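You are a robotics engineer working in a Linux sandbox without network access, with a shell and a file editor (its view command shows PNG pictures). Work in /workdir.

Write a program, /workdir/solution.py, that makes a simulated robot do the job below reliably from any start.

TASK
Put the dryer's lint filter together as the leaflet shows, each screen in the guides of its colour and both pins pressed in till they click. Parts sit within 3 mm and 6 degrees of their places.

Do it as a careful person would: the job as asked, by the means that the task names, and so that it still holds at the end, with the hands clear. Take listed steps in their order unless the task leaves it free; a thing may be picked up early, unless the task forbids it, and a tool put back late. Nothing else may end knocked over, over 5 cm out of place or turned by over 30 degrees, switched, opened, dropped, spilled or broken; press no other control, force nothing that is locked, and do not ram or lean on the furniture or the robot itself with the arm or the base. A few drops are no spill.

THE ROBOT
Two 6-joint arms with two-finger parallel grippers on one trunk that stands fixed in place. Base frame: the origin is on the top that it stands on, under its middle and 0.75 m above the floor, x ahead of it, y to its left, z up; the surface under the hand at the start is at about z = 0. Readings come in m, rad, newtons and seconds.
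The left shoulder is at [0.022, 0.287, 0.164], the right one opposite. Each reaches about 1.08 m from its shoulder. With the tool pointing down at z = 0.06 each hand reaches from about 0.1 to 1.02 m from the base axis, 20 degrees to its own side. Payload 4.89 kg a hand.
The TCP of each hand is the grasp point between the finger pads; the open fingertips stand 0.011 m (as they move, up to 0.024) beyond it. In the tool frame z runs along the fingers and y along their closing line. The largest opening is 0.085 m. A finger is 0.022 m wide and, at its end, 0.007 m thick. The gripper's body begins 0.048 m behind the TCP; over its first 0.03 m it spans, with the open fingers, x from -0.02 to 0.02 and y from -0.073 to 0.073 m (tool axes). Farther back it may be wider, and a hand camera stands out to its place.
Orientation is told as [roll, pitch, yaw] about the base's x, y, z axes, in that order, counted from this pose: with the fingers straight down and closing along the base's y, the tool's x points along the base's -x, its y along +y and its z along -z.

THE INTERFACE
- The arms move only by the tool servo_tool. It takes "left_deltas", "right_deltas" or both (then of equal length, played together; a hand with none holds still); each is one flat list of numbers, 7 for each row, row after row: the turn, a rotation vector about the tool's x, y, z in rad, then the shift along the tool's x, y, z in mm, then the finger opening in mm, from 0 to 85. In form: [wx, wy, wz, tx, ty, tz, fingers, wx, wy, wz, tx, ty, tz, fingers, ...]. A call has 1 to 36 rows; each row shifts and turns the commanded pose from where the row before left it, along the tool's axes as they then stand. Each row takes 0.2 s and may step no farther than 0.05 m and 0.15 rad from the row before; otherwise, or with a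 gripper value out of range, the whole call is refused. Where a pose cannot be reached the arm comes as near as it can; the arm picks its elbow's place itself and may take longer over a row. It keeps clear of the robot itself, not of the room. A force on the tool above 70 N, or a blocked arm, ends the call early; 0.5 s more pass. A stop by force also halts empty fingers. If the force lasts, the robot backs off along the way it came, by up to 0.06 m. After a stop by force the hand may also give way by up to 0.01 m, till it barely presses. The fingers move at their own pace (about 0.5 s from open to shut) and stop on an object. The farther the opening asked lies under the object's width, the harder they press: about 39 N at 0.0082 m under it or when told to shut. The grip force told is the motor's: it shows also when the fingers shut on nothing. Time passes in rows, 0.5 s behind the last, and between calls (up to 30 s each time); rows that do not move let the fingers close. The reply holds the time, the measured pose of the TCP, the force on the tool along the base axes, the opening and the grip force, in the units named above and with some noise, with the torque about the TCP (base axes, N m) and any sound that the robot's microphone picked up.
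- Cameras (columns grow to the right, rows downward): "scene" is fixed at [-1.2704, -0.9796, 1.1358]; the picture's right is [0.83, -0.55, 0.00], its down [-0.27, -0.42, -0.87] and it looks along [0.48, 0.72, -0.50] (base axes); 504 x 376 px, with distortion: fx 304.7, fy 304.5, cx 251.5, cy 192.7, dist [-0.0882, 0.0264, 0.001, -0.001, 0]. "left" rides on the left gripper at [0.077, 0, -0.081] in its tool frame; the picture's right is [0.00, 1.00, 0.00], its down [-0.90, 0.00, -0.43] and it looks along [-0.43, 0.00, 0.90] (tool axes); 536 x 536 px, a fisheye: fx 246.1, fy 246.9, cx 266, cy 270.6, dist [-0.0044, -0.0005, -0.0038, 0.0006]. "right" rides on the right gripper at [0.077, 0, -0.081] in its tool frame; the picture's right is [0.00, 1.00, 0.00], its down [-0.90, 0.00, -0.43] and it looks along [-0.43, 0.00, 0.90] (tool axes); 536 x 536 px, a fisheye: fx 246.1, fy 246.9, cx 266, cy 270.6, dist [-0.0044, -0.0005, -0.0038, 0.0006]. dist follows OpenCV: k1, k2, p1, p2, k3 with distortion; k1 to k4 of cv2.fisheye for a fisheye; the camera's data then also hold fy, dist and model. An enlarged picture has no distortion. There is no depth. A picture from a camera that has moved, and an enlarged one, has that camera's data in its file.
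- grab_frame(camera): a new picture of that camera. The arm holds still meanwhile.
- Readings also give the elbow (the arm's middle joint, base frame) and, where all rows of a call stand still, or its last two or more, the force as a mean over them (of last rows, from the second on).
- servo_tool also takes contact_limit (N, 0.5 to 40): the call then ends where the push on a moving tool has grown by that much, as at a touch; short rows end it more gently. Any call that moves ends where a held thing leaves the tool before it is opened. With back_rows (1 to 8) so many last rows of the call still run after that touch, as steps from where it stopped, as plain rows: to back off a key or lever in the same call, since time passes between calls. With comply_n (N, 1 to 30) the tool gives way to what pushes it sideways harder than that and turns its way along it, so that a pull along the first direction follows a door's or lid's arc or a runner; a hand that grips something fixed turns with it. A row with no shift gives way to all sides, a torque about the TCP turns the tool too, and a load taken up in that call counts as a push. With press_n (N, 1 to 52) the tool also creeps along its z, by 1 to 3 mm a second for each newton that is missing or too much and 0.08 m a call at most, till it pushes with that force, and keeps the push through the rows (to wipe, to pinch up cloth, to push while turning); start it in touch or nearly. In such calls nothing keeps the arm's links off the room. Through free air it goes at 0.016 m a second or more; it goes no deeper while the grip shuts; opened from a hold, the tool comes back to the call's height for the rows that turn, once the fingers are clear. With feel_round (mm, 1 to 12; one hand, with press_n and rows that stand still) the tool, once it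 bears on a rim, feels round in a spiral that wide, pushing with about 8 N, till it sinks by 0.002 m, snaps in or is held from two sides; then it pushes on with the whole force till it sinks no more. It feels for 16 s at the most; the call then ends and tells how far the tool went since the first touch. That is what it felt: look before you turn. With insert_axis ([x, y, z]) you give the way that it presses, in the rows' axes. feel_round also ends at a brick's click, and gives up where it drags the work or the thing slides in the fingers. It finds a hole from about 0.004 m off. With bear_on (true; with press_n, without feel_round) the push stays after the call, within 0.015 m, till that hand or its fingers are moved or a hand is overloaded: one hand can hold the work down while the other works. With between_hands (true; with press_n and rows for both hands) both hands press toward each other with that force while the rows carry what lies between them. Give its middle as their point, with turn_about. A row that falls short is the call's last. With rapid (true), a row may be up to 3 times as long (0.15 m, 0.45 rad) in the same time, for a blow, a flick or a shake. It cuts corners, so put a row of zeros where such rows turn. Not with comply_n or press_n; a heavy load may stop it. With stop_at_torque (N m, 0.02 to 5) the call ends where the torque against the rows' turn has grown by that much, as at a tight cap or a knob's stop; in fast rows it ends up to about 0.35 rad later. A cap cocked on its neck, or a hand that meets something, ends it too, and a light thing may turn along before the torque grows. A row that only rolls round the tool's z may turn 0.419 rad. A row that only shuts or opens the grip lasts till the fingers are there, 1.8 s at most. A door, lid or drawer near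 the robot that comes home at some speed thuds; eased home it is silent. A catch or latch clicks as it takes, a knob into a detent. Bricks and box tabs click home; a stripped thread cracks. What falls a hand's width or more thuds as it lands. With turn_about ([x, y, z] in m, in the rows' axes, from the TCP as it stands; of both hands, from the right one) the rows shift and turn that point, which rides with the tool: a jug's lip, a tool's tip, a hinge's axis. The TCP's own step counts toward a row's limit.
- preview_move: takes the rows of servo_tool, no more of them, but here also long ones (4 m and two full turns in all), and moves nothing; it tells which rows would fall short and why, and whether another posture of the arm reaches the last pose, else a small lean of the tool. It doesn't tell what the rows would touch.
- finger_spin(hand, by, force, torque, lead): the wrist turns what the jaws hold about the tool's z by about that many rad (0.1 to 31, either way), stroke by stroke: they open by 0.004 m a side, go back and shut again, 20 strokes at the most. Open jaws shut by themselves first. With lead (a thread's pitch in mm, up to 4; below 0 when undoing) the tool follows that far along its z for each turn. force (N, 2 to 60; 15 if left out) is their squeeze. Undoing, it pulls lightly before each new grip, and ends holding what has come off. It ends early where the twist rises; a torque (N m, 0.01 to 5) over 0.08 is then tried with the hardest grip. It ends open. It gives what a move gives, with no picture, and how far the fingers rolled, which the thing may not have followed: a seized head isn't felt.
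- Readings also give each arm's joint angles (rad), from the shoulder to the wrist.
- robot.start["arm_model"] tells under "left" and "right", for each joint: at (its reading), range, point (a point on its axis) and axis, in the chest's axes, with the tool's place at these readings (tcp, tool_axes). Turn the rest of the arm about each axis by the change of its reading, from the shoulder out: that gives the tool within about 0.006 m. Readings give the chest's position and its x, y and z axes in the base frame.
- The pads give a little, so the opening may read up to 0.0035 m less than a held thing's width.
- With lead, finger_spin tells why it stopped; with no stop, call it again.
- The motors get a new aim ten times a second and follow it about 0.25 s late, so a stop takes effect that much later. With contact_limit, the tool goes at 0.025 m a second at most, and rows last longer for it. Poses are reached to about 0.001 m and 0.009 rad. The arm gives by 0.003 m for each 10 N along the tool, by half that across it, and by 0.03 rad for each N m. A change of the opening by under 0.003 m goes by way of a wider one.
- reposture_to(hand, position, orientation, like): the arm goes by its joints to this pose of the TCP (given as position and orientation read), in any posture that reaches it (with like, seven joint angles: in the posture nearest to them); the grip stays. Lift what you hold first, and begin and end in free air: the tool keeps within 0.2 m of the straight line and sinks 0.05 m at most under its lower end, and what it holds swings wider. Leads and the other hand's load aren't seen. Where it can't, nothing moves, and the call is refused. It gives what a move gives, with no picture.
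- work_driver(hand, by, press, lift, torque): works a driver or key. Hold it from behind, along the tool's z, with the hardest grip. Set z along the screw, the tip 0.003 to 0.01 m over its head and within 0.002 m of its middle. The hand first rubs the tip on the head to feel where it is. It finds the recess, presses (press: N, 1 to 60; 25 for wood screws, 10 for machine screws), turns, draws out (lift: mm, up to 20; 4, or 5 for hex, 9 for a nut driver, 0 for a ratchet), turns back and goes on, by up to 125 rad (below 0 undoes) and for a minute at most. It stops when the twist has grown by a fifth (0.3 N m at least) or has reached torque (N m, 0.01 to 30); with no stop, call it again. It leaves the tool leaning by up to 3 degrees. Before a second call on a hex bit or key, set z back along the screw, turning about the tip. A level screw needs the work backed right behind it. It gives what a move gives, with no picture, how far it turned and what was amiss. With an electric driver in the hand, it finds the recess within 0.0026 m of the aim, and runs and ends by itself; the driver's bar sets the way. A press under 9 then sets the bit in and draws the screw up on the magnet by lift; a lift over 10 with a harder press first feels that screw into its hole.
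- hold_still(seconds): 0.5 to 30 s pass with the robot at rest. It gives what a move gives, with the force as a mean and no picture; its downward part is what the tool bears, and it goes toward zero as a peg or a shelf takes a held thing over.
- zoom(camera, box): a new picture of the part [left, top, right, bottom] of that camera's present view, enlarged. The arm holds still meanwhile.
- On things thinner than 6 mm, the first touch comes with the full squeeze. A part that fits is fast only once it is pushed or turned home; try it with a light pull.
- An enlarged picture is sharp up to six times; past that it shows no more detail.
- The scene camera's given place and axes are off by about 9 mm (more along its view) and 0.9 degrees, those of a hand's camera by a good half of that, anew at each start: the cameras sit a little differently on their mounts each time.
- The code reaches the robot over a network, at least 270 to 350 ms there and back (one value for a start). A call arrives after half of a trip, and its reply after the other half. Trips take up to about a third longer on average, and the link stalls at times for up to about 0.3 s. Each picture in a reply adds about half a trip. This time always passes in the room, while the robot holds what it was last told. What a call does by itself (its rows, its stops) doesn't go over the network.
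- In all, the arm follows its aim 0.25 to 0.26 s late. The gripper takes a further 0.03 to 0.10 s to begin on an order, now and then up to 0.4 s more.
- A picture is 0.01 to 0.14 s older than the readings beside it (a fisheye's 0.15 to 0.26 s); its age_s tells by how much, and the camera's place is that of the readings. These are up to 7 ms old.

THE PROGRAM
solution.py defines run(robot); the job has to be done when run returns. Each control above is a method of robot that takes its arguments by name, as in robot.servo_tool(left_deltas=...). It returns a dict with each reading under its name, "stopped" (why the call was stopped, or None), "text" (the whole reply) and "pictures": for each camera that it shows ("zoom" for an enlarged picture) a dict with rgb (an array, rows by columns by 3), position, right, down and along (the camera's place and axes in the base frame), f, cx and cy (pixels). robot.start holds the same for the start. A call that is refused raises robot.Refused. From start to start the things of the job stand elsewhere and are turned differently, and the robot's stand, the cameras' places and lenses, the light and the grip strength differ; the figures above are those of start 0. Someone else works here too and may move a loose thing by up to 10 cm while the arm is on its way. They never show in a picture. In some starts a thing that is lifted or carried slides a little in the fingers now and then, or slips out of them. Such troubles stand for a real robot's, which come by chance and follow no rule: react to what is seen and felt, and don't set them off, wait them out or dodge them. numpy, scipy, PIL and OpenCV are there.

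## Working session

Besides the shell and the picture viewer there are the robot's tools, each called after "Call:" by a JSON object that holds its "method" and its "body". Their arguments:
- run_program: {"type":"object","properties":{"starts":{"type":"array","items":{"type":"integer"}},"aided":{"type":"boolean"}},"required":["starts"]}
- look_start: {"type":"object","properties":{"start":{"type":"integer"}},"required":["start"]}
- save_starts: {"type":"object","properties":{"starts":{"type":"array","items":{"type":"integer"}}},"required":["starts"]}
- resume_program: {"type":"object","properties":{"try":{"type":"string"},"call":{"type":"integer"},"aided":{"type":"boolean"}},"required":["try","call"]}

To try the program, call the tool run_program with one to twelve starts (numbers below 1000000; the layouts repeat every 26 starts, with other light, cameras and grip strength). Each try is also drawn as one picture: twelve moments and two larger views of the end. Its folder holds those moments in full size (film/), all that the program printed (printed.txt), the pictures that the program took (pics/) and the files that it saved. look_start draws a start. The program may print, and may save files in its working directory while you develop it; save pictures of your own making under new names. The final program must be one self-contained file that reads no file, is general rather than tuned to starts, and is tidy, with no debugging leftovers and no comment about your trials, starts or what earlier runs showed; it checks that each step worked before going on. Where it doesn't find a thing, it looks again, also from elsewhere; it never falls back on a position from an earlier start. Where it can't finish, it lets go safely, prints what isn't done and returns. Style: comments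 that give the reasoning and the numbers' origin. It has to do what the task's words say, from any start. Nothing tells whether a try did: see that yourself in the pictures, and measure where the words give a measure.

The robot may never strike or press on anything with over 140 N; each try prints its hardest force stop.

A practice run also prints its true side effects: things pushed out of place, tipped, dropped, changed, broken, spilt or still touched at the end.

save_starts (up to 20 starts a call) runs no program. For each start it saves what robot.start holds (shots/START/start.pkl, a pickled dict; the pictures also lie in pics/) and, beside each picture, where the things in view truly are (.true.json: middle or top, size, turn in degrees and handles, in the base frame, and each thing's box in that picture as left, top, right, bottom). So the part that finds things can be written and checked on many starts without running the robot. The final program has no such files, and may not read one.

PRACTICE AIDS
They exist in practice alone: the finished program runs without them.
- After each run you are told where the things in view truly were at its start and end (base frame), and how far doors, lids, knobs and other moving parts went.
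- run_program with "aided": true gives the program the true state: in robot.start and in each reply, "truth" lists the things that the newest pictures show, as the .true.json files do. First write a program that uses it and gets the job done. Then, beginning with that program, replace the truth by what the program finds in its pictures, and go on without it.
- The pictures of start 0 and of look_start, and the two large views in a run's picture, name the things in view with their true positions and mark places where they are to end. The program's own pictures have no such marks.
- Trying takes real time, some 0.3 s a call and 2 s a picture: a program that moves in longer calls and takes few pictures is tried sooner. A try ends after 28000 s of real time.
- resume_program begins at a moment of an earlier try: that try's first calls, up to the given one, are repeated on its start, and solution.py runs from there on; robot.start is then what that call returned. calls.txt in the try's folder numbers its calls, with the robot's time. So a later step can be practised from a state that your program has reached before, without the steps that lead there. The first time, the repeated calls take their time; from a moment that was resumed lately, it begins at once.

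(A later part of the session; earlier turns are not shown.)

```bash
cd /workdir && cat src/f_job.py
```

```text
# ---------------------------------------------------------------- the job

# Setbacks in a row before a part is given up: enough to look twice from each set of places.
MAX_SETBACKS = 8


class Job:
    """Fits the parts one after the other with one hand, and checks each."""

    def __init__(self, robot):
        self.arm = Arm(robot, "right")
        self.scene = Scene(robot, self.arm)
        # Poses at which taking didn't work, so that the next try is another.
        self.failed = []
        # Of the held part: its grasp, the hand's pose when it was taken, and how it sat in the hand then.
        self.grasp = self.origin = self.gripped = None

    # ---- choosing how to hold

    def hand_cost(self, tool, openings, part):
        """How awkward a pose of the hand is; infinite if it is out of reach or touches anything but part."""
        lean = np.arccos(np.clip(-tool[2, 2], -1, 1))
        solved = self.arm.solve(tool) if lean < np.radians(68) else None
        if solved is None:
            return np.inf
        joints, wrist = solved
        fingers = carry(tool, np.vstack([gripper(opening).edges[:, :3] for opening in openings]))
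        bulk = np.vstack([carry(tool, BULK), (wrist[:, None] + JOINT).reshape(-1, 3)])
        tight = self.scene.clearance(fingers, part)
        roomy = min(self.scene.clearance(bulk, part), bulk[:, 2].min() - BOARD)
        if tight < 0.4 * MM or fingers[:, 2].min() < -0.5 * MM or roomy < 5 * MM:
            return np.inf
        return (1.5 * lean + max(0, 1 - tight / 0.008) + 2 * max(0, 1 - roomy / 0.035)
                + self.scene.risk(np.vstack([bulk, fingers])) + 2 * max(0, abs(joints[6]) - 2.5))

    def cheapest(self, ways):
        """Of ways, each a cost, a choice and poses of the hand, the cheapest cost and choice within reach."""
        for cost, choice, tools in sorted(ways, key=lambda way: way[0]):
            if cost < np.inf and all(map(self.scene.route, tools)):
                return cost, choice
        return np.inf, None

    def placing(self, part, in_hand, opening):
        """The cost of seating a part held so, with the best spin and height over the seat at which to let go."""
        ways = []
        for spin in part.spins:
            drops = np.arange(0, part.fall + 1e-6, 2 * MM)
            tools = [self.scene.seat(part) @ spin @ part.over(drop) @ inv(in_hand) for drop in drops]
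            if self.arm.solve(tools[0]) is not None and self.arm.solve(shifted(tools[0], EZ * 0.09)) is not None:
                for drop, tool in zip(drops, tools):
                    cost = self.hand_cost(tool, [opening], part)
                    if cost < np.inf:
                        ways.append((cost + drop / 0.01, (spin, drop), [tool]))
                        break
        return self.cheapest(ways)

    def picks(self, part, frames):
        """The ways to take a part at any of frames, the cheapest first: cost, grasp and the hand's pose."""
        ways = []
        for grasp, frame in itertools.product(part.grasps, frames):
            tool = frame @ grasp.tool
            cost = grasp.cost + self.hand_cost(tool, [grasp.wide, grasp.width], part)
            if cost < np.inf:
                # A failure counts against all that puts the fingers there, and once more against that very pose.
                tried = sum(1 + (askew(tool, old) < 0.5) for old in self.failed
                            if apart(tool, old) < 0.02 and abs(tool[:3, 1] @ old[:3, 1]) > 0.9)
                ways.append((cost + 2 * tried + 0.15 * askew(self.arm.tool, tool), grasp, tool))
        return sorted(ways, key=lambda way: way[0])

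    def rests(self, part):
        """Poses in which the part could be set down for another grasp, each with a cost for the risk of a fall."""
        if part.shape is SEAL:
            return [(part.home @ twin, 0) for twin in part.twins if (part.home @ twin)[2, 2] > 0]
        # Any part can lie. A block stands well, a pin barely and a screen not at all.
        sides = [(pose(EZ * part.shape.extent[0], turn(EY * -np.pi / 2)), 0)]
        if part.shape in (FOAM, PIN):
            sides.append((pose(EZ * part.shape.extent[2]), 10 if part.shape is PIN else 4))
        return [(pose(spot, turn(EZ * yaw)) @ side, doubt) for spot in self.scene.spots()
                for side, doubt in sides for yaw in np.radians(range(0, 360, 30))]

    def stages(self, part, seating):
        """The rests that are free, each with the cost and the hand's pose for going on from there."""
        for laid, doubt in self.rests(part):
            if self.scene.clearance(carry(laid, part.shape.edges[:, :3]) + EZ * 8 * MM, part) > 5 * MM:
                # A grasp that can't seat it may still bring it to a further stage, at a high cost.
                ways = [(cost + min(seating(grasp), 25), tool) for cost, grasp, tool in self.picks(part, [laid])]
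                cost, tool = min(ways, key=lambda way: way[0], default=(np.inf, None))
                yield laid, doubt + cost, tool

    def plan(self, part, frame):
        """The best way to deal with a part at frame, or None.

        Gives the grasp, the hand's pose for it and, if the part has to be laid down for another
        grasp before it can be seated, its pose there.
        """
        seating = functools.cache(lambda grasp: self.placing(part, inv(grasp.tool), grasp.loose)[0])
        stages = functools.cache(lambda: list(self.stages(part, seating)))

        @functools.cache
        def staging(grasp):
            return self.cheapest([(more + self.hand_cost(laid @ grasp.tool, [grasp.loose], part), laid,
                                   [laid @ grasp.tool, again]) for laid, more, again in stages()])

        least, best, picks = np.inf, None, self.picks(part, [frame @ twin for twin in part.twins])
        for cost, grasp, tool in picks:
            if cost < least and cost + seating(grasp) < least and self.scene.route(tool):
                least, best = cost + seating(grasp), (grasp, tool, None)
        # Setting the part down counts 4, and going on from there costs at least as much again.
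        for cost, grasp, tool in picks:
            if cost + 8 < least and cost + 4 + staging(grasp)[0] < least and self.scene.route(tool):
                least, best = cost + 4 + staging(grasp)[0], (grasp, tool, staging(grasp)[1])
        dbg("plan", least, best and (best[0].width, *best[1:]))  # DBG
        return best

    # ---- taking

    def measure(self, part, hover):
        """Fit the part's pose to two close views, taken 75 mm apart for depth.

        Even the nearer one keeps 20 mm short of hover, as the open hand is the widest.
        """
        scene = self.scene
        inward = unit(np.array([LANE, scene.middle(), hover[2, 3]]) - hover[:3, 3])
        short = [shifted(hover, 0.095 * turn(EZ * angle) @ inward + 0.02 * EZ) for angle in (0, 1, -1, 2, -2)]
        views = []
        for goals in (short, [shifted(hover, 0.02 * inward), hover]):
            scene.travel(*goals)
            views.append(scene.close_up(carry(part.frame, part.shape.corners), 0.02))
        guesses = [part.frame]
        if part.shape.colour in COLOURS:
            guesses += settle(views, part.shape, carry(part.frame, 0.3 * part.shape.corners), scene.things(part))
        frame, merit = best_fit(views, part.shape, guesses, scene.things(part))
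        # The last view alone must agree too, or the part was moved between the two.
        fresh = frame is not None and refine(views[1:], part.shape, frame, LOOSE, [0.8], scene.things(part))[1]
        dbg("inspect", part.name, frame, merit, fresh)  # DBG
        if min(merit, fresh) < 0.45 or scene.mistaken(part, frame):
            part.frame = None
            raise Trouble(f"the {part.name} isn't where it was")
        part.frame = rested(part.shape, frame)

    def inspect(self, part):
        """Hover over the part and measure it. Gives the plan for it."""
        # From afar a small part's slant is unsure: if no grasp fits, hover as over one that stands upright.
        standing = pose([*part.frame[:2, 3], part.shape.extent[2] + BOARD])
        way = self.plan(part, part.frame) or self.plan(part, standing)
        for _ in range(3):
            if way is None:
                break
            hover = self.scene.lift(way[1])
            self.measure(part, hover)
            way = self.plan(part, part.frame)
            if way and apart(hover, self.scene.lift(way[1])) < 0.02 and askew(hover, way[1]) < 0.3:
                break
        if way is None:
            part.frame = None
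            raise Trouble(f"no way to take the {part.name}")
        return way

    def take(self, part, grasp, tool):
        arm, scene = self.arm, self.scene
        # The fingers come down in the plane of their pads, which isn't plumb if the part leans.
        up = unit(EZ - tool[:3, 1] * tool[2, 1])
        above = shifted(tool, up * 0.03)
        arm.asked = grasp.wide
        scene.travel(scene.lift(above))
        # On a thin part that lies flat every millimetre counts, so the fingers go on till they touch.
        deepest = shifted(tool, up * -0.005) if grasp.spare < 2 * MM else tool
        if arm.feel([above, shifted(tool, up * 0.01)], 0.005) or arm.feel([deepest], 0.0015):
            # Closing makes the fingers longer, so they first come off what they have touched.
            arm.shift(up * (tip_reach(grasp.width) - tip_reach(grasp.wide)))
        if gap(tool, arm.tool)[:3] @ up > grasp.spare + MM:
            self.failed.append(tool)
            raise Trouble(f"something is in the way at the {part.name}")
        # Slowly up to the part, which may stand on a narrow foot, then with the full squeeze.
        arm.grip(max(0, grasp.width - 9 * MM), 3 * MM)
        dbg("gripped", arm.opening, gap(tool, arm.measured()) * 1e3)  # DBG
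        if not self.holds(grasp):
            self.failed.append(tool)
            arm.grip(max(grasp.wide, min(arm.opening + 0.01, MAX_OPENING)))
            raise Trouble(f"the fingers missed the {part.name}")
        scene.held, scene.in_hand = part, inv(arm.tool) @ tool @ inv(grasp.tool)
        self.grasp, self.origin, self.gripped = grasp, arm.tool, scene.in_hand
        arm.shift(EZ * 0.03, 0.008, rest=0)

    def holds(self, grasp):
        """The pads give by up to 3.5 mm; on nothing they close to within a millimetre of what is asked."""
        return max(grasp.width - 4.5 * MM, self.arm.asked + 0.8 * MM) < self.arm.opening < grasp.width + 3 * MM

    # ---- seating

    def check_hold(self):
        """See how the part sits in the fingers now; its weight may have drawn it down between the pads."""
        scene, part = self.scene, self.scene.held
        if not self.holds(self.grasp):
            raise Trouble(f"the {part.name} slipped out of the fingers")
        view = scene.close_up(carry(self.arm.tool @ scene.in_hand, part.shape.corners))
        level = unit(np.cross(view.tool[:3, 1], EZ))
        pads = pose(carry(view.tool, EZ * 0.015), np.c_[level, np.cross(EZ, level), EZ])
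        # A part that was stood up on the way may have slid in what is now a level direction.
        turned = self.origin[2, :3] @ view.tool[2, :3] < 0.9
        slack = (0.005 if turned else 0.0007, 0.001, 0.005, 0.05 if part.shape is SEAL else 0.01,
                 0.1 if turned else 0.01, 0.01)
        slides = [np.zeros(3), -EZ] + ([level, -level] if turned else [])
        fits = [refine([view], part.shape, shifted(view.tool @ self.gripped, slide * 6 * MM), slack,
                       (4, 3, 2, 1.2, 0.8, 0.6), scene.things(), pads) for slide in slides]
        frame, agree = max(fits, key=lambda fit: fit[1] + 0.05 * (fit is fits[0]))
        dbg("hold", gap(self.gripped, inv(view.tool) @ frame) * 1e3, [fit[1] for fit in fits], self.arm.opening, dbg_held(frame, part))  # DBG
        scene.in_hand = inv(view.tool) @ frame
        # Unless it has slid, each fit starts from the grip again, so that their errors don't add up.
        if apart(scene.in_hand, self.gripped) > 2.5 * MM:
            self.gripped = scene.in_hand

    def goal(self, spin, height):
        """The hand's pose with the held part at height over its seat."""
        part = self.scene.held
        return self.scene.seat(part) @ spin @ part.over(height) @ inv(self.scene.in_hand)

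    def sees_housing(self):
        return self.scene.follow_housing(self.scene.close_up(carry(self.scene.housing, HOUSING.corners), 0.005))

    def detour(self, tool):
        """A cost for stopping at a pose on the way with the held part."""
        points = carry(tool @ self.scene.in_hand, self.scene.held.shape.edges[:, :3])
        return apart(tool, self.origin) + self.scene.risk(points) + 10 * (self.scene.clearance(points) < 0.012)

    def bring(self, part):
        """Carry the part over its seat, following the housing if it was moved. Gives the spin and the drop."""
        scene = self.scene
        for _ in range(3):
            cost, choice = self.placing(part, scene.in_hand, self.grasp.loose)
            if cost == np.inf:
                break
            spin, drop = choice
            hover = scene.lift(self.goal(spin, part.depth))
            lookouts = [hover]
            if part.shape is COVER:
                # The cover hides what is under it, so the last look is from beside the housing.
                lookouts = sorted((hover @ pose(step) for step in (0.12 * EY, -0.12 * EY, -0.09 * EX)), key=self.detour)
            scene.travel(*lookouts)
            self.check_hold()
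            if self.sees_housing():
                if part.shape is COVER:
                    scene.travel(scene.lift(self.goal(spin, part.depth)))
                return spin, drop
            scene.find_housing()
        raise Trouble(f"the {part.name} can't be brought to its place")

    def lower(self, part):
        """Feel the part down into its seat. Where it meets an edge, try beside it, and then look again."""
        arm = self.arm
        # The parts have 0.7 to 1 mm of play each way, so steps of 0.9 mm miss no opening.
        cross = [(1, 0), (-1, 0), (0, 1), (0, -1)]
        wider = [(1, 1), (-1, 1), (-1, -1), (1, -1), (2, 0), (-2, 0), (3.5, 0), (-3.5, 0)]
        for pattern in ([], cross, cross + wider):
            spin, drop = self.bring(part)
            if arm.feel([self.goal(spin, part.depth + 10 * MM)], 0.005):
                arm.shift(EZ * 6 * MM)
            self.check_hold()
            if part.shape is not COVER and not self.sees_housing():
                continue
            across, mouth = unit(arm.tool[:3, 1] * [1, 1, 0]), part.depth
            for beside in 0.9 * MM * np.array([(0, 0), *pattern]):
                aside = beside[0] * np.cross(EZ, across) + beside[1] * across
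                heights = [*(mouth + np.array([6, 3.5, 1.5]) * MM), max(drop, part.depth - 4 * MM), drop]
                way = [shifted(self.goal(spin, height), aside) for height in heights]
                # A stop comes 0.25 s late, so the mouth is passed at 6 mm a second: 1.5 mm or 5 N too far.
                if not arm.feel(way[:4], 0.0012, 1.5 * TOUCH):
                    arm.feel(way[4:], 0.0025, 1.5 * TOUCH)
                left = arm.tool[2, 3] - way[-1][2, 3] + drop
                dbg("lowered", left * 1e3, drop, beside * 1e3, gap(arm.tool, way[-1]) * 1e3)  # DBG
                if left < part.fall + MM:
                    return
                if not self.holds(self.grasp):
                    break
                mouth = max(part.depth, left)
        raise Trouble(f"the {part.name} doesn't go in")

    def let_go(self):
        part = self.scene.held
        part.frame = self.arm.tool @ self.scene.in_hand
        self.arm.grip(self.grasp.loose, 4 * MM)
        self.scene.held = None
        self.arm.move([shifted(self.arm.tool, EZ * 0.03)], 0.008, rest=0)
        self.rise()

    def set_down(self, tool):
        """Put the held part down with the hand at this pose; or right below, if the hand can't get there."""
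        with contextlib.suppress(Trouble):
            self.scene.travel(self.scene.lift(tool))
        self.arm.feel([at_height(self.arm.tool, tool[2, 3])], 0.003)
        self.let_go()

    def rise(self):
        """Straight up to the travelling height, and only there open wide."""
        self.arm.move([self.scene.lift(self.arm.tool)], 0.02, rest=0 if self.arm.asked < MAX_OPENING else 1)
        if self.arm.asked < MAX_OPENING:
            self.arm.grip(MAX_OPENING)

    def press(self, part, force):
        """Push on top of a part with the shut fingertips. True if it then is as high as a seated one."""
        arm, scene = self.arm, self.scene
        top = part.seat[2, 3] + part.shape.extent[2] + tip_reach(0)
        arm.asked = 0.0
        scene.travel(*map(scene.lift, scene.upright(part.seat[0, 3], z=top + part.depth)))
        if not arm.feel([at_height(arm.tool, top + 6 * MM)], 0.004):
            if not arm.feel([at_height(arm.tool, top - 4 * MM)], 0.0012):
                self.rise()
                return False
        arm.move([arm.tool], rest=10, press_n=force)
        high = arm.tool[2, 3] - top
        dbg("pressed", high * 1e3, arm.read("wrist_force"))  # DBG
        self.rise()
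        return abs(high) < 2 * MM

    def nudge(self, seal):
        """A seal that hangs on the rim stands out on its low side: push it back from there, so that it drops."""
        arm, scene = self.arm, self.scene
        local = inv(scene.housing) @ seal.frame
        sag = local[:2, 2] * np.sign(local[2, 2]) * SEAL.extent[:2]
        axis = int(np.abs(sag).argmax())
        out = np.eye(3)[axis] * np.sign(sag[axis])
        # The fingers' side, 11 mm from their middle, pushes just over the ledge and beside the pin's boss.
        end = out * (SEAL.extent[axis] + 10.5 * MM) + np.cross(EZ, out) * 0.03 + EZ * (0.0415 + tip_reach(0))
        run_up = out * (abs(local[axis, 3]) + 8 * MM)
        arm.asked = 0.0
        scene.travel(*map(scene.lift, scene.upright(*(end + run_up), across=axis == 1)))
        if not arm.feel([at_height(arm.tool, end[2])], 0.004):
            arm.feel([shifted(arm.tool, scene.housing[:3, :3] @ -run_up)], 0.002)
        self.rise()

    def seated(self, part):
        """Look whether the part sits in its place, well within the task's 3 mm and 6 degrees."""
        scene = self.scene
        along = part.seat[0, 3]
        # Seen from straight above, an upright plate would show little of its height.
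        lookout = 0 if part.shape in (SEAL, COVER) else along - np.copysign(0.02, along)
        for _ in range(2):
            scene.travel(*map(scene.lift, scene.upright(lookout, z=0.15) + scene.upright(lookout, 0, 0.15, False)))
            if part.shape is COVER or self.sees_housing():
                break
            scene.find_housing()
        seat = scene.seat(part)
        view = scene.close_up(carry(seat, part.shape.corners))
        guesses = [pose(EZ * z) for z in np.arange(0, part.depth + 0.003, 0.006)]
        if part.shape in (SEAL, COVER):
            # They may hang with any one side on the rim, which stands 12 and 6 mm over their seats.
            high = 0.006 if part.shape is SEAL else 0.003
            guesses += [pose(EZ * high, turn(side * high * axis))
                        for side in (-1, 1) for axis in (EX / 0.049, EY / 0.089)]
        slack = (0.002, 0.002, 0.003, 0.03, 0.03, 0.03)
        fits = [refine([view], part.shape, seat @ guess, slack, others=scene.things(part)) for guess in guesses]
        frame, agree = max(fits, key=lambda fit: fit[1] + 0.02 * (fit is fits[0]))
        error = part.error(frame, seat)
        dbg("seated", part.name, error * 1e3, agree, [fit[1] for fit in fits])  # DBG
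        part.frame = frame if agree > 0.5 else None
        return agree > 0.5 and np.linalg.norm(error[:3]) < 2.3 * MM and np.linalg.norm(error[3:5]) < np.radians(3)

    def secure(self, part):
        """Check a part that was let go at its place, and help it home if it needs that."""
        if part.shape is PIN:
            clicked = re.search("heard.*(snap|click)", self.arm.heard)
            home = (self.seated(part) and clicked) or self.press(part, 35)
        elif part.shape is SEAL:
            home = self.seated(part)
            for _ in range(3):
                if not home and part.frame is not None:
                    self.nudge(part)
                    home = self.seated(part)
        else:
            home = self.seated(part) or (part.shape is not COVER and self.press(part, 6))
        dbg_truth(self)  # DBG
        if not home:
            raise Trouble(f"the {part.name} doesn't sit in its place")
        part.frame, part.placed = self.scene.seat(part), True

    # ---- the whole

    def entered(self, part):
        """Whether a loose part stands in the mouth of its seat, as after a slip on the way in."""
        error = part.error(part.frame, self.scene.seat(part))
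        play, lean = (0.012, 0.25) if part.shape is SEAL else (0.003, 0.1)
        return np.linalg.norm(error[:2]) < play and np.linalg.norm(error[3:5]) < lean and -error[2] < 0.7 * part.depth

    def fit(self, part):
        arm, scene = self.arm, self.scene
        if scene.housing is None:
            scene.begin()
        if part.frame is None:
            scene.survey()
            if part.frame is None:
                raise Trouble(f"the {part.name} wasn't found")
            if self.entered(part):
                return self.secure(part)
        grasp, tool, laid = self.inspect(part)
        self.take(part, grasp, tool)
        if laid is not None:
            self.set_down(laid @ inv(scene.in_hand))
            raise Trouble(f"the {part.name} was laid down for a better grasp")
        arm.heard = ""
        self.lower(part)
        if part.shape is PIN:
            # The catch gives at about 10 N.
            arm.move([arm.tool], rest=8, press_n=22, insert_axis=[float(x) for x in -arm.tool[2, :3]])
            dbg("pushed", arm.measured() @ scene.in_hand, arm.read("wrist_force"))  # DBG
        self.let_go()
        return self.secure(part)

    def recover(self):
        """After trouble: put back what is still held, and bring the hand up."""
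        scene = self.scene
        if scene.held and self.holds(self.grasp):
            self.failed.append(self.origin)
            self.set_down(self.origin)
        elif scene.held:
            start, end = self.origin @ scene.in_hand, self.arm.tool @ scene.in_hand
            scene.held.trail = [at_height(nudged(start, gap(start, end) * k / 4), 0.03) for k in (4, 3, 2, 1)]
            scene.held.frame, scene.held = None, None
        self.rise()

    def work(self):
        """Gives the parts that aren't in. A later part would shut an earlier one out, so none is skipped."""
        waiting, setbacks = list(self.scene.parts), 0
        while waiting and setbacks < MAX_SETBACKS:
            try:
                self.fit(waiting[0])
                waiting, setbacks = waiting[1:], 0
            except (Trouble, self.arm.robot.Refused) as trouble:
                print(f"{trouble}; looking again")
                setbacks += 1
                self.recover()
                if setbacks % 3 == 0:
                    # The leaflet leaves the order within a step free, and one part may be in the other's way.
                    alike = sum(part.kind == waiting[0].kind for part in waiting)
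                    waiting.insert(alike - 1, waiting.pop(0))
        self.arm.move([at_height(self.arm.tool, max(self.arm.tool[2, 3], 0.22))])
        return waiting


def run(robot):
    dbg_start(robot)  # DBG
    job = Job(robot)
    if Arm(robot, "left").park():
        print("the left arm was stopped on its way aside")
    missing = [part.name for part in job.work()]
    print(f"not fitted: {', '.join(missing)}" if missing else "the filter is together")
```

```bash
cd /workdir && cat src/e_scene.py src/b_parts.py
```

```text
# ---------------------------------------------------------------- knowing where things are

# The lane for long moves and turns lies this far ahead and is twice this wide. A load sweeps 0.16 m
# round, and there clears the trunk as well as what stands behind and beside the parts.
LANE, LANE_SIDE = 0.25, 0.18
# The map of free room has 5 mm cells and spans 1.5 m each way from the trunk.
CELL, CELLS = 0.005, 600


def cells(points):
    return np.clip(np.rint(points[:, :2] / CELL) + CELLS // 2, 0, CELLS - 1).astype(np.int32)


class Scene:
    """What stands where, as the working hand's camera has seen it, and safe travel over it."""

    def __init__(self, robot, arm):
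        self.robot, self.arm = robot, arm
        self.mount = np.eye(4)
        self.parts = parts_list()
        self.housing = self.leaflet = None
        self.boards = {}
        self.surveys = 0
        # For each cell, how far it lies from room that is known to be free of furniture.
        self.unknown = np.full((CELLS, CELLS), CELL)
        self.held, self.in_hand = None, None

    # ---- the model

    def shell(self):
        """The housing as it shows from outside: with the seal and the cover once that is on."""
        return CLOSED if any(part.shape is COVER and part.placed for part in self.parts) else HOUSING

    def things(self, but=None):
        """(shape, pose) of all that is known to stand on the counter, but for one part or the shell."""
        shell = self.shell()
        known = [(part.shape, part.frame) for part in self.parts
                 if part.frame is not None and part not in (but, self.held)
                 and not (shell is CLOSED and part.placed and part.shape is not PIN)]
        return known + ([] if self.housing is None or but is shell else [(shell, self.housing)])

    def fixtures(self):
        """What else is in the way. The boards count 1.5 mm lower, since the fingers may feel down to them."""
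        known = [(TRUNK, np.eye(4)), *((shape, at_height(frame, -1.5 * MM)) for shape, frame in self.boards.items())]
        return known + ([] if self.leaflet is None else [(LEAFLET, self.leaflet)])

    def middle(self):
        """How far to the left the work lies, by the best mark that is known."""
        start = pose(self.robot.start[f"{self.arm.side}_position"])
        return next(frame[1, 3] for frame in (self.leaflet, self.housing, start) if frame is not None)

    def load(self, tool):
        return [(self.held.shape, tool @ self.in_hand)] if self.held else []

    def seat(self, part):
        return self.housing @ part.seat

    def move_housing(self, frame):
        for part in self.parts:
            if part.placed:
                part.frame = frame @ inv(self.housing) @ part.frame
        self.housing = frame

    def clearance(self, points, but=None):
        """The least distance from the points to anything known; 40 mm at most."""
        nearest = 0.04
        for shape, frame in self.things(but) + self.fixtures():
            local = (points - frame[:3, 3]) @ frame[:3, :3]
            near = np.all(np.abs(local) < shape.extent + nearest, axis=1)
            if near.any():
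                nearest = min(nearest, shape.distance(local[near]).min())
        return nearest

    def mark_free(self):
        """No furniture stands among the parts, the leaflet and the robot, whose shoulder sweeps 0.2 m round."""
        sweeps = [self.arm.base + 0.2 * turn(EZ * angle) @ EX for angle in np.radians(range(0, 360, 30))]
        marks = np.vstack([*sweeps, -0.3 * EX, *(frame[:3, 3] for _, frame in self.things()),
                           *(carry(frame, shape.corners) for shape, frame in self.fixtures())])
        outline = cv2.convexHull(cells(np.vstack([marks, marks * EY])))
        unknown = cv2.fillConvexPoly((self.unknown > 0).astype(np.uint8), outline, 0)
        self.unknown = ndimage.distance_transform_edt(unknown) * CELL

    def risk(self, points):
        """A cost for standing out of the free room. It rises steeply past 50 mm, the least that a hand needs."""
        columns, rows = cells(points).T
        return (self.unknown[rows, columns].max() / 0.05) ** 3

    # ---- travel

    def lift(self, tool):
        """The pose raised till hand and load pass 18 mm over everything; screens stand 70 mm high."""
        points = [carry(tool, gripper(0.0).corners), carry(tool, gripper(MAX_OPENING).corners), carry(tool, BULK)]
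        points += [carry(frame, shape.corners) for shape, frame in self.load(tool)]
        top = max([0.07] + [carry(frame, shape.corners)[:, 2].max() for shape, frame in self.things()])
        return shifted(tool, EZ * max(0, top + 0.018 - np.vstack(points)[:, 2].min()))

    def route(self, goal):
        """A safe way to the goal that the arm can follow, or None."""
        centre = self.in_hand[:3, 3] if self.held else np.zeros(3)
        # A hand that leans back toward the trunk may need a lane further out; a short move needs none.
        lanes = [((near, self.middle() - LANE_SIDE), (far, self.middle() + LANE_SIDE))
                 for near, far in ((LANE - 0.07, LANE), (LANE, LANE), (LANE + 0.08, LANE + 0.08))]
        if apart(self.lift(self.arm.tool), self.lift(goal)) < 0.13 and askew(self.arm.tool, goal) < 0.6:
            lanes.insert(0, (-np.inf, np.inf))
        for lane in lanes:
            route = self.arm.route(goal, self.lift, centre, lane)
            if self.arm.reaches(route):
                return route
        return None

    def travel(self, *goals):
        """Go to the first of the goals that can be reached."""
        route = next(filter(None, map(self.route, goals)), None)
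        if route is None:
            raise Trouble("the hand can't get there")
        stopped = self.arm.move(route, rest=2)
        if stopped or apart(self.arm.tool, route[-1]) > 0.01:
            raise Trouble(f"the hand didn't arrive ({stopped})")

    def upright(self, x, y=0.0, z=0.0, across=True):
        """The two upright poses of the hand at a place of the housing, the safer and nearer one first.

        The camera stands out across the housing, or else along it.
        """
        tools = [self.housing @ pose([x, y, z], turn(EZ * (yaw + across * np.pi / 2)) @ DOWN) for yaw in (0, np.pi)]
        return sorted(tools, key=lambda tool: askew(self.arm.tool, tool) + self.risk(carry(tool, BULK)))

    # ---- pictures

    def _view(self, picture):
        view = View(picture, self.mount, self.arm.opening)
        self.arm.tool = view.tool
        dbg_view(view)  # DBG
        return view

    def overview(self):
        return self._view(self.robot.grab_frame(camera=self.arm.side)["pictures"][self.arm.side])

    def close_up(self, points, margin=0.012):
        """An enlarged picture that holds the points, with margin (m) round them."""
        lens = View(self.robot.start["pictures"][self.arm.side], np.eye(4))
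        local = carry(inv(self.arm.tool @ CAMERA @ self.mount), points)
        depth = np.maximum(local[:, 2:], 0.02)
        plane = np.clip(np.vstack([(local[:, :2] + side) / depth for side in (-margin, margin)]), -1.6, 1.6)
        middle, half = (plane.min(0) + plane.max(0)) / 2, np.ptp(plane, axis=0).max() / 2
        # The enlarged picture spans the box's corners, which the fisheye draws in more than its sides.
        low, high, far = middle - half, middle + half, np.abs(middle) + half
        sides = [[low[0], far[1], 1], [far[0], low[1], 1], [high[0], far[1], 1], [far[0], high[1], 1]]
        pixels = lens.project(carry(lens.camera, np.array(sides)))[range(4), [0, 1, 0, 1]]
        first = np.clip(pixels[:2], 0, len(lens.rgb) - 41)
        box = [*first, *np.clip(pixels[2:], first + 40, len(lens.rgb) - 1)]
        return self._view(self.robot.zoom(camera=self.arm.side, box=[float(x) for x in box])["pictures"]["zoom"])

    # ---- finding

    def stations(self, round_number):
        """Places to look from, 0.3 m up in the middle of the reach."""
        pattern = [[(0.34, 0.0, 0.0), (0.36, -0.15, 0.0), (0.27, 0.19, 0.0)],
                   [(0.36, 0.17, 0.6), (0.22, 0.0, -0.6), (0.32, -0.17, -0.6)],
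                   [(0.28, -0.2, 0.6), (0.4, 0.0, 0.0), (0.22, 0.2, -0.6)]][round_number % 3]
        return [pose([x, self.middle() + y, 0.3], turn(EZ * yaw) @ DOWN) for x, y, yaw in pattern]

    def look_round(self, round_number):
        for station in self.stations(round_number):
            with contextlib.suppress(Trouble):
                self.travel(station)
                yield self.overview()

    def headed(self, view, frame):
        """The housing's pose turned so that its orange guides are at -x; as before if they don't show."""
        tops = np.array([[x + side, y, 52] for x in (-60, 60) for side in (-4.6, 4.6) for y in (-37, 37)]) * MM
        pixels = view.project(carry(frame, tops))[None]
        tint = (view.sample(view.layer("purple"), pixels) - view.sample(view.layer("orange"), pixels))[0]
        vote = tint @ np.sign(tops[:, 0]) + (0 if self.housing is None else 0.5 * frame[:3, 0] @ self.housing[:3, 0])
        if abs(vote) < 0.2:
            raise Trouble("the colours of the guides don't show")
        return frame if vote > 0 else frame @ pose(rotation=turn(EZ * np.pi))

    def find_housing(self):
        """Search for the housing from above. The first time it also serves to calibrate the camera."""
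        shape = self.shell()
        for round_number in range(2):
            for view in self.look_round(round_number):
                others = self.load(view.tool)
                fits = [refine([view], shape, guess, LEVEL, (6, 4, 3, 2), others)
                        for guess in sweep(view, shape, 0, 0.075 if shape is CLOSED else 0.052, view.eye, 0.3)]
                frame = max(fits, key=lambda fit: fit[1])[0]
                view = self.close_up(carry(frame, shape.corners))
                frame, agree = track(view, shape, frame, NEARLY_LEVEL, others)
                dbg("find_housing", frame, agree)  # DBG
                if agree > 0.65:
                    frame = self.headed(view, at_height(levelled(frame), 0))
                    if self.housing is not None:
                        return self.move_housing(frame)
                    if self.calibrate(frame):
                        return None
        raise Trouble("the housing wasn't found")

    def calibrate(self, frame):
        """Fit the camera's mount to the pads and to the housing, seen from near by with the hand turned.

        False if the housing was moved away meanwhile.
        """
        pads, housings = [], []
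        for yaw in (-0.8, 0.8):
            self.travel(*(pose(frame[:3, 3] + [x, 0, 0.15], turn(EZ * yaw) @ DOWN) for x in (0.02, 0.08)))
            view = self.close_up(carry(frame, HOUSING.corners))
            frame, agree = track(view, HOUSING, frame, NEARLY_LEVEL, [])
            if agree < 0.65:
                return False
            frame = at_height(levelled(frame), 0)
            housings.append((view, frame))
            pads.append(self.pad_view())
        fit_mount(self.mount, pads, housings)
        self.housing = track(view, HOUSING, frame, LEVEL, [])[0]
        dbg("mount", self.mount, [track(view, HOUSING, frame, LEVEL, []) for view, frame in housings])  # DBG
        return True

    def pad_view(self):
        return View(self.close_up(carry(self.arm.tool, PADS.edges[:, :3]), 0.011).picture, self.mount)

    def follow_housing(self, view):
        """Update the housing's pose from a close view. False if it isn't there any more."""
        shape = self.shell()
        found, agree = track(view, shape, self.housing, LEVEL, self.things(shape) + self.load(view.tool))
        dbg("follow", gap(self.housing, found)[[0, 1, 5]] * 1e3, agree)  # DBG
        if agree > 0.65:
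            self.move_housing(found)
        return agree > 0.65

    def find_boards(self, views, loose):
        """Each board is looked for where it was, and under each part that it holds at first."""
        for shape, homes in HOMES.items():
            guesses = [at_height(levelled(part.frame), 0) @ pose(rotation=turn(EZ * yaw)) @ pose(np.array(home) * -MM)
                       for part in loose if part.frame is not None for home in homes.get(part.kind, ())
                       for yaw in (-np.pi / 2, np.pi / 2)]
            guesses = [pose(guess[:3, 3], turn(EZ * np.arctan2(guess[1, 0], guess[0, 0]))) for guess in guesses]
            fits = [refine(views, shape, guess, LEVEL, (6, 4, 3, 2), self.things())
                    for guess in guesses + ([self.boards[shape]] if shape in self.boards else [])]
            frame, agree = max(fits, key=lambda fit: fit[1], default=(None, 0))
            dbg("board", frame, sorted(fit[1] for fit in fits)[:-4:-1])  # DBG
            if agree > 0.65:
                self.boards[shape] = frame

    def sightings(self, part, views):
        """Lists of fits of a part to views from afar; each further list takes longer to make."""
        shape, others = part.shape, self.things(part)
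        centre, radius = self.housing[:3, 3], 0.5
        if shape.colour in COLOURS:
            yield [best_fit(some, shape, settle(some, shape, cloud, others), others)
                   for cloud, some in coloured_places(views, shape.colour, centre, radius)]
            return
        views, found = views[-3:], []

        def slanted(guesses):
            return [best_fit(views, shape, [tumble(views, shape, guess, self.housing)], others) for guess in guesses]

        yield slanted(part.trail)
        # Seal and cover lie level on their board, unless they were dropped or moved.
        z, top = (0.023, 0.003) if shape is SEAL else (BOARD, 0.029)
        for view in views:
            found.append(sweep(view, shape, z, top, centre, radius))
            yield [best_fit(views, shape, [guess], others) for guess in found[-1]]
        for guess in distinct(itertools.chain(*zip(*found)), 0.03, 6):
            yield slanted([guess])

    def find(self, part, views):
        """The likeliest pose of a part, or None."""
        # Real parts score 0.6 and more, toys and guides less than 0.4. Without a hue to go by, more of
        # the wrong edges agree: up to 0.5 for the seal, and 0.7 for the cover, which itself scores 0.9.
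        least = {SEAL: 0.58, COVER: 0.74}.get(part.shape, 0.45)
        for fits in self.sightings(part, views):
            fits = [(frame, merit) for frame, merit in fits if merit > least and not self.mistaken(part, frame)]
            if fits:
                dbg("survey", part.name, sorted(fits, key=lambda fit: -fit[1])[:3])  # DBG
                return rested(part.shape, max(fits, key=lambda fit: fit[1])[0])
        dbg("survey", part.name, [])  # DBG
        return None

    def mistaken(self, part, frame):
        """Whether a fit has only caught something that looks alike: a twin, another oblong, or a drawing."""
        core = carry(frame, 0.5 * part.shape.edges[:, :3])
        for shape, other in self.things(part) + self.fixtures():
            if shape in (part.shape, LEAFLET) and shape.distance(carry(inv(other), core)).min() < -MM:
                return True
            if shape in (HOUSING, SEAL) and part.shape is COVER and apart(frame, other) < 0.06 and frame[2, 3] < 0.035:
                return True
        # It rests on the counter at the lowest, and on the cover, 75 mm up, at the highest.
        return not -0.012 < carry(frame, part.shape.corners)[:, 2].min() < 0.08

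    def survey(self):
        """Look over the whole counter, from more and more places till all loose parts are found."""
        loose, views = [part for part in self.parts if not part.placed], []
        for part in loose:
            part.frame = None
        for _ in range(3):
            views += self.look_round(self.surveys)
            self.surveys += 1
            if len(views) < 2:
                continue
            if self.leaflet is None:
                self.leaflet = find_leaflet(views[-3:], self.housing[:3, 3])
            for part in loose:
                if part.frame is None:
                    part.frame = self.find(part, views)
            if all(part.frame is not None for part in loose):
                break
        # Of two alike the one nearer to the housing goes first, as it may stand in the other's way.
        for first, second in zip(loose, loose[1:]):
            if first.shape is second.shape and second.frame is not None and (
                    first.frame is None or apart(second.frame, self.housing) < apart(first.frame, self.housing)):
                first.frame, second.frame = second.frame, first.frame
        if views:
            self.find_boards(views[-3:], loose)
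        self.mark_free()
        for part in loose:
            part.home = part.frame if part.home is None else part.home

    def spots(self):
        """Places that a part stood on at first, and that therefore are flat enough to lay another on."""
        return [np.r_[part.home[:2, 3], BOARD * (part.shape is COVER)] for part in self.parts
                if part.shape in (FOAM, COVER, PIN) and part.home is not None]

    def begin(self):
        # The hand may start behind the top of the leaflet, which stands 0.27 m high.
        self.arm.move([at_height(self.arm.tool, 0.36)], 0.02)
        self.travel(*self.stations(0))
        self.mount[:] = rough_mount(self.pad_view())
        self.find_housing()


def levelled(frame):
    """The frame with its most upright axis set plumb."""
    axis = np.abs(frame[2, :3]).argmax()
    up = frame[:3, axis] * np.sign(frame[2, axis])
    return nudged(frame, np.r_[0, 0, 0, unit(np.cross(up, EZ)) * np.arccos(min(1, up[2]))])


def rested(shape, frame):
    """A fitted pose, levelled if its tilt is mere noise. A pin on its 8 mm tip can't lean at all."""
    tilt = np.linalg.norm(gap(frame, levelled(frame))[3:])
    if tilt < np.radians(30 if shape is PIN and abs(frame[2, 2]) > 0.8 else 2.5):
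        frame = levelled(frame)
    if shape is PIN and abs(frame[2, 2]) < 0.8:
        across = unit(np.cross(frame[:3, 2], EZ))
        frame = pose(frame[:3, 3], np.c_[np.cross(across, frame[:3, 2]), across, frame[:3, 2]])
    return frame


# ---------------------------------------------------------------- the hand and the parts
# Sizes are in mm. Those of the hand come from the robot's description, those of the parts and of
# the fingers' backs were measured on enlarged pictures.

DOWN = np.diag([-1.0, 1.0, -1.0])
CAMERA = pose([0.0774, 0, -0.0816], turn(EY * -np.radians(25.5)) @ turn(EZ * np.pi / 2))
MAX_OPENING = 0.085
MAX_ROWS = 36
BOARD = 8 * MM
# The force that counts as a touch (N): five times the noise of the readings.
TOUCH = 3.5

# Hue, its spread (degrees) and least saturation. Orange is told from wood by its saturation.
COLOURS = {"blue": (215, 17, 0.5), "red": (358, 11, 0.5), "orange": (22, 8, 0.72),
           "green": (122, 32, 0.38), "purple": (272, 26, 0.36)}


def tip_reach(opening):
    """How far the fingertips stand beyond the TCP: they swing on 57 mm links, from 11 to 24 mm."""
    return np.sqrt(0.0572 ** 2 - (opening / 2 - 0.005) ** 2) - 0.0325


@functools.cache
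def gripper(opening):
    half, tip = opening / 2 / MM, tip_reach(opening) / MM
    shape = Shape().box((-20, 20), (-73, 73), (-78, -48))
    for side in (-1, 1):
        for width, thick, first, last in ((11, 7.5, 0, 38), (7, 12, 7, 18), (7, 16, 18, 38), (19, 32, 38, 72)):
            shape.box((-width, width), (side * half, side * (half + thick)), (tip - last, tip - first))
    return shape


def pad_edges():
    """What the camera sees of the wide open pads: far edge, tip, and the light stripe on the near side."""
    shape = Shape()
    for side in (-1, 1):
        flip, out = np.array([1, side, 1]), side * EY
        for start, end, first, second in (((-10.7, 42.7, -20), (-10.7, 42.7, 5), -EX, -out),
                                          ((-6, 42.7, 11.2), (6, 42.7, 11.2), EZ, -out),
                                          ((10.7, 44.5, -24), (10.7, 44.5, 6), EX, -out),
                                          ((10.7, 49.7, -24), (10.7, 49.7, 2), EX, out),
                                          ((10.7, 45, -26), (10.7, 49.3, -26), EX, -EZ)):
            for point in np.linspace(start, end, 10):
                shape.edge(point * flip, first, second)
    return shape


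def housing_shape():
    """Origin under its middle, x from the orange guides to the purple ones."""
    shape = Shape().ring((-84, 84), (-44, 44), (0, 52), (4, 4, 0), 0.5, "top")
    shape.ring((-94, 94), (-54, 54), (34, 40), (10, 10, 0), 0.5)
    for end in (-1, 1):
        shape.post(106 * end, (0, 46), 12, sides=True)
        shape.circle(106 * end, 46, 12, 1).circle(106 * end, 46, 4.6, 1, hole=True)
        for side in (-1, 1):
            for guide in (-60, 0, 60):
                shape.box((guide + 2.7 * side, guide + 6.6 * side), (34 * end, 41 * end), (7, 52), 0.7, "top")
            for bay in (-30, 30):
                shape.box((bay + 13 * side, bay + 16 * side), (16 * end, 30 * end), (7, 29), 0.7, "top")
    return shape


def cover_shape():
    shape = Shape().box((-89, 89), (-49, 49), (0, 29), 0.5).box((-35, 35), (-7, 7), (29, 47), 2.5, "top")
    for end in (-1, 1):
        shape.post(106 * end, (0, 6), 12).circle(106 * end, 6, 12, 1).circle(106 * end, 6, 5.4, 1, hole=True)
    return shape


def board_shapes():
    """The board with three racks for the screens and two sockets, and the one with two rails for the seal."""
    racks = Shape().box((-110, 110), (-85, 85), (0, 8), 0.5, "top")
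    rails = Shape().box((-125, 125), (-123, 123), (0, 8), 0.5, "top")
    for side, socket in ((-1, -90), (1, -35)):
        racks.post(socket, (0, 34), 12).circle(socket, 34, 12, 1).circle(socket, 34, 5, 1, hole=True)
        rails.box((-122, -8), (56 * side, 64 * side), (0, 20), 0.5, "top")
        for rack in (-55, 0, 55):
            racks.box((35, 75), (rack + 2.7 * side, rack + 10.7 * side), (0, 20), 0.5, "top")
    return racks, rails


def screen_shape(colour):
    shape = Shape(colour).ring((-2, 2), (-39, 39), (-31, 31), (0, 6, 10), 0.7)
    # In the fingers it is seen edge-on, where only its corners tell how it sits: they get more points.
    for x, y, z in itertools.product((-0.9, -0.4, 0.4, 0.9), (-1, 1), (-1, 1)):
        shape.edge((x, 39 * y, 31 * z), y * EY, z * EZ, 0.7)
    return shape


# Points on the hand behind the fingers (its body and the camera), and round a joint of the wrist.
BULK = Shape().box((-34, 34), (-34, 34), (-190, -85)).box((30, 100), (-23, 23), (-112, -70)).edges[::3, :3]
JOINT = 0.058 * unit(np.array([step for step in itertools.product((-1, 0, 1), repeat=3) if any(step)], float))
PADS, HOUSING, COVER, (RACKS, RAILS) = pad_edges(), housing_shape(), cover_shape(), board_shapes()
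# Where the boards hold their parts, each of which lies with its x across the board.
HOMES = {RACKS: {"screen": [(55, y, 0) for y in (-55, 0, 55)]}, RAILS: {"frame": [(-65, 0, 0)], "cover": [(65, 0, 0)]}}
FOAM = Shape("blue").box((-12, 12), (-39, 39), (-30, 30), 2.5)
SEAL = Shape("black").ring((-92.5, 92.5), (-52.5, 52.5), (-3, 3), (7, 7, 0), 0.8)
PIN = (Shape("red").post(0, (-20, 4), 4, sides=True).post(0, (4, 19), 10.5, sides=True)
       .circle(0, -20, 4, -1, 1.5).circle(0, 4, 10.5, -1, 1).circle(0, 19, 10.5, 1, 2))
# The leaflet on its stand: x goes into the print, which leans back by 30 degrees. Its rules and
# borders, as (y, z) of their two ends, serve to find it; the fingers hide its upper part.
LEAFLET = Shape().box((0, 60), (-212, 212), (-10, 305), edges=None)
LEAFLET_LEAN = turn(EY * np.radians(30))
LEAFLET_LINES = ([((y, 10), (y, 190)) for y in (-212, -102, 0, 102, 212)]
                 + [((10 * side, z), (200 * side, z)) for z in (0, 141) for side in (-1, 1)])
# The foot of the robot's trunk. The robot keeps its arm clear of itself, but not what it carries.
TRUNK = Shape().post(0, (0, 120), 50)
HOUSING_BODY = np.array([94, 54, 52]) * MM
CLOSED = Shape().add(HOUSING, 0).add(SEAL, 43).add(COVER, 46)


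# ---------------------------------------------------------------- the leaflet

class Grasp:
    """A way to hold a part: the tool's pose in the part's frame.

    The fingers point along along and close along closing on width, with their tips at tip (mm).
    They still hold if they get spare mm less deep. cost ranks the ways.
    """

    def __init__(self, closing, along, width, tip, spare, cost):
        self.width, self.spare, self.cost = width * MM, spare * MM, cost
        self.tool = pose(np.array(tip) * MM - tip_reach(self.width) * along,
                         np.c_[np.cross(closing, along), closing, along])
        # 8 mm a side covers any error of the pictures; 2.5 mm a side is all the room between the blocks.
        self.wide, self.loose = min(self.width + 16 * MM, MAX_OPENING), self.width + 5 * MM


def grasps(closing, width, tip, leans, spare, cost=0.0, down=-EZ):
    """Grasps with the fingers pointing down the part but for each of leans (degrees), the camera on either side."""
    return [Grasp(way * closing, turn(closing * np.radians(lean)) @ down, width, tip, spare, cost)
            for lean in leans for way in (-1, 1)]


def lying_grasps(width, low, height, spare):
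    """Slanted holds on a part that lies on its -x side, so that a quarter turn of the hand stands it up.

    The lower corner of the pads, 11 mm from their middle, comes down to low (mm) under the part's axis.
    """
    return [grasp for lean in (25, 35, 45, 55, 65)
            for grasp in grasps(EY, width, (11 * np.cos(np.radians(lean)) - low, 0, height), [lean], spare, 3.0)]


class Part:
    """A part and its seat in the housing (mm).

    depth is its way from the first edge that it may meet down to the seat; it is guided well enough
    to be let go from fall above the seat. spins are the turns about its upright that change nothing,
    twins all such turns.
    """

    def __init__(self, name, shape, seat, depth, fall, holds, spins=2, reversible=True):
        self.name, self.kind, self.shape, self.grasps = name, name.split()[-1], shape, holds
        self.seat, self.depth, self.fall = pose(np.array(seat) * MM), depth * MM, fall * MM
        self.spins = [pose(rotation=turn(EZ * 2 * np.pi * k / spins)) for k in range(spins)]
        self.twins = self.spins + [spin @ pose(rotation=turn(EX * np.pi)) for spin in self.spins if reversible]
        # Its pose now and when it was first seen, and poses along the way on which it last slipped out.
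        self.frame, self.home, self.trail = None, None, []
        self.placed = False

    def over(self, height):
        """Its pose on the way in, counted from the seat."""
        return pose(EZ * height)

    def error(self, frame, goal):
        """The step from frame to goal, for the twin of frame that needs the least turn."""
        return min((gap(frame @ twin, goal) for twin in self.twins), key=lambda step: np.linalg.norm(step[3:]))


class Seal(Part):
    def over(self, height):
        """The far bar goes first, 4 degrees down, and is drawn against the rim as it sinks.

        So each short bar in turn has most of the 3 mm of play, where a level frame has half of it.
        """
        bar = pose(EX * 0.089)
        return pose([3 * MM - 0.18 * height, 0, height]) @ bar @ pose(rotation=turn(EY * -0.07)) @ inv(bar)


def parts_list():
    """The parts in the leaflet's order: foam blocks, screens, seal frame, cover, pins."""
    slight, steep = (0, -15, 15), (0, -15, 15, -30, 30, -45, 45)
    # The grasps with down=-EX can't seat a part. They serve to move one that lies awkwardly.
    foam = (grasps(EX, 24, (0, 0, 5), steep, 10) + grasps(EY, 78, (0, 0, 10), steep[:5], 6, 2.0)
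            + lying_grasps(78, 9, 9, 7) + grasps(EZ, 60, (-6, 0, 0), steep[:5], 9, down=-EX))
    screen = (grasps(EX, 4, (0, 0, 14), steep, 7) + lying_grasps(78, 1.4, 14, 1.5)
              + grasps(EZ, 62, (-1.4, 0, 0), [0], 1.5, down=-EX) + grasps(EZ, 62, (-1.4, 28, 0), slight, 1.5, 1.0, -EX)
              + grasps(EY, 78, (-1.4, 0, 0), [0], 1.5, 1.0, -EX) + grasps(EY, 78, (-1.4, 0, 20), slight, 1.5, 2.0, -EX))
    # The seal is seated by a short bar, because the blocks leave no room for a finger at the long ones.
    seal = (grasps(EX, 7, (89, 0, -4), slight, 3) + grasps(EX, 7, (89, 0, -1), [0], 1, 2.0)
            + grasps(EY, 7, (0, 49, -4), slight, 3) + grasps(EY, 7, (55, 49, -4), slight, 3)
            + grasps(EY, 7, (-55, 49, -4), slight, 3))
    cover = grasps(EY, 14, (0, 0, 31), [0], 5) + grasps(EY, 14, (0, 0, 34), slight[1:], 3, 1.0)
    pin = (grasps(EY, 21, (0, 0, 5), steep[:5], 5) + lying_grasps(21, 9, 4, 4)
           + grasps(EY, 21, (-2, 0, 10), [30, 45, 65], 4, down=-EX) + grasps(EY, 21, (-6, 0, 11), [0], 4, down=-EX)
           + grasps(EZ, 40, (-6, 0, 0), [0], 4, 1.5, down=-EX))
    return [*(Part("foam block", FOAM, (x, 0, 37), 45, 20, foam) for x in (-30, 30)),
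            *(Part(f"{colour} screen", screen_shape(colour), (x, 0, 38), 45, 24, screen)
              for colour, x in (("orange", -60), ("green", 0), ("purple", 60))),
            Seal("seal frame", SEAL, (0, 0, 43), 25, 16, seal),
            Part("cover", COVER, (0, 0, 46), 6, 2.5, cover, reversible=False),
            *(Part("pin", PIN, (x, 0, 48), 24, 14, pin, spins=24, reversible=False) for x in (-106, 106))]
```

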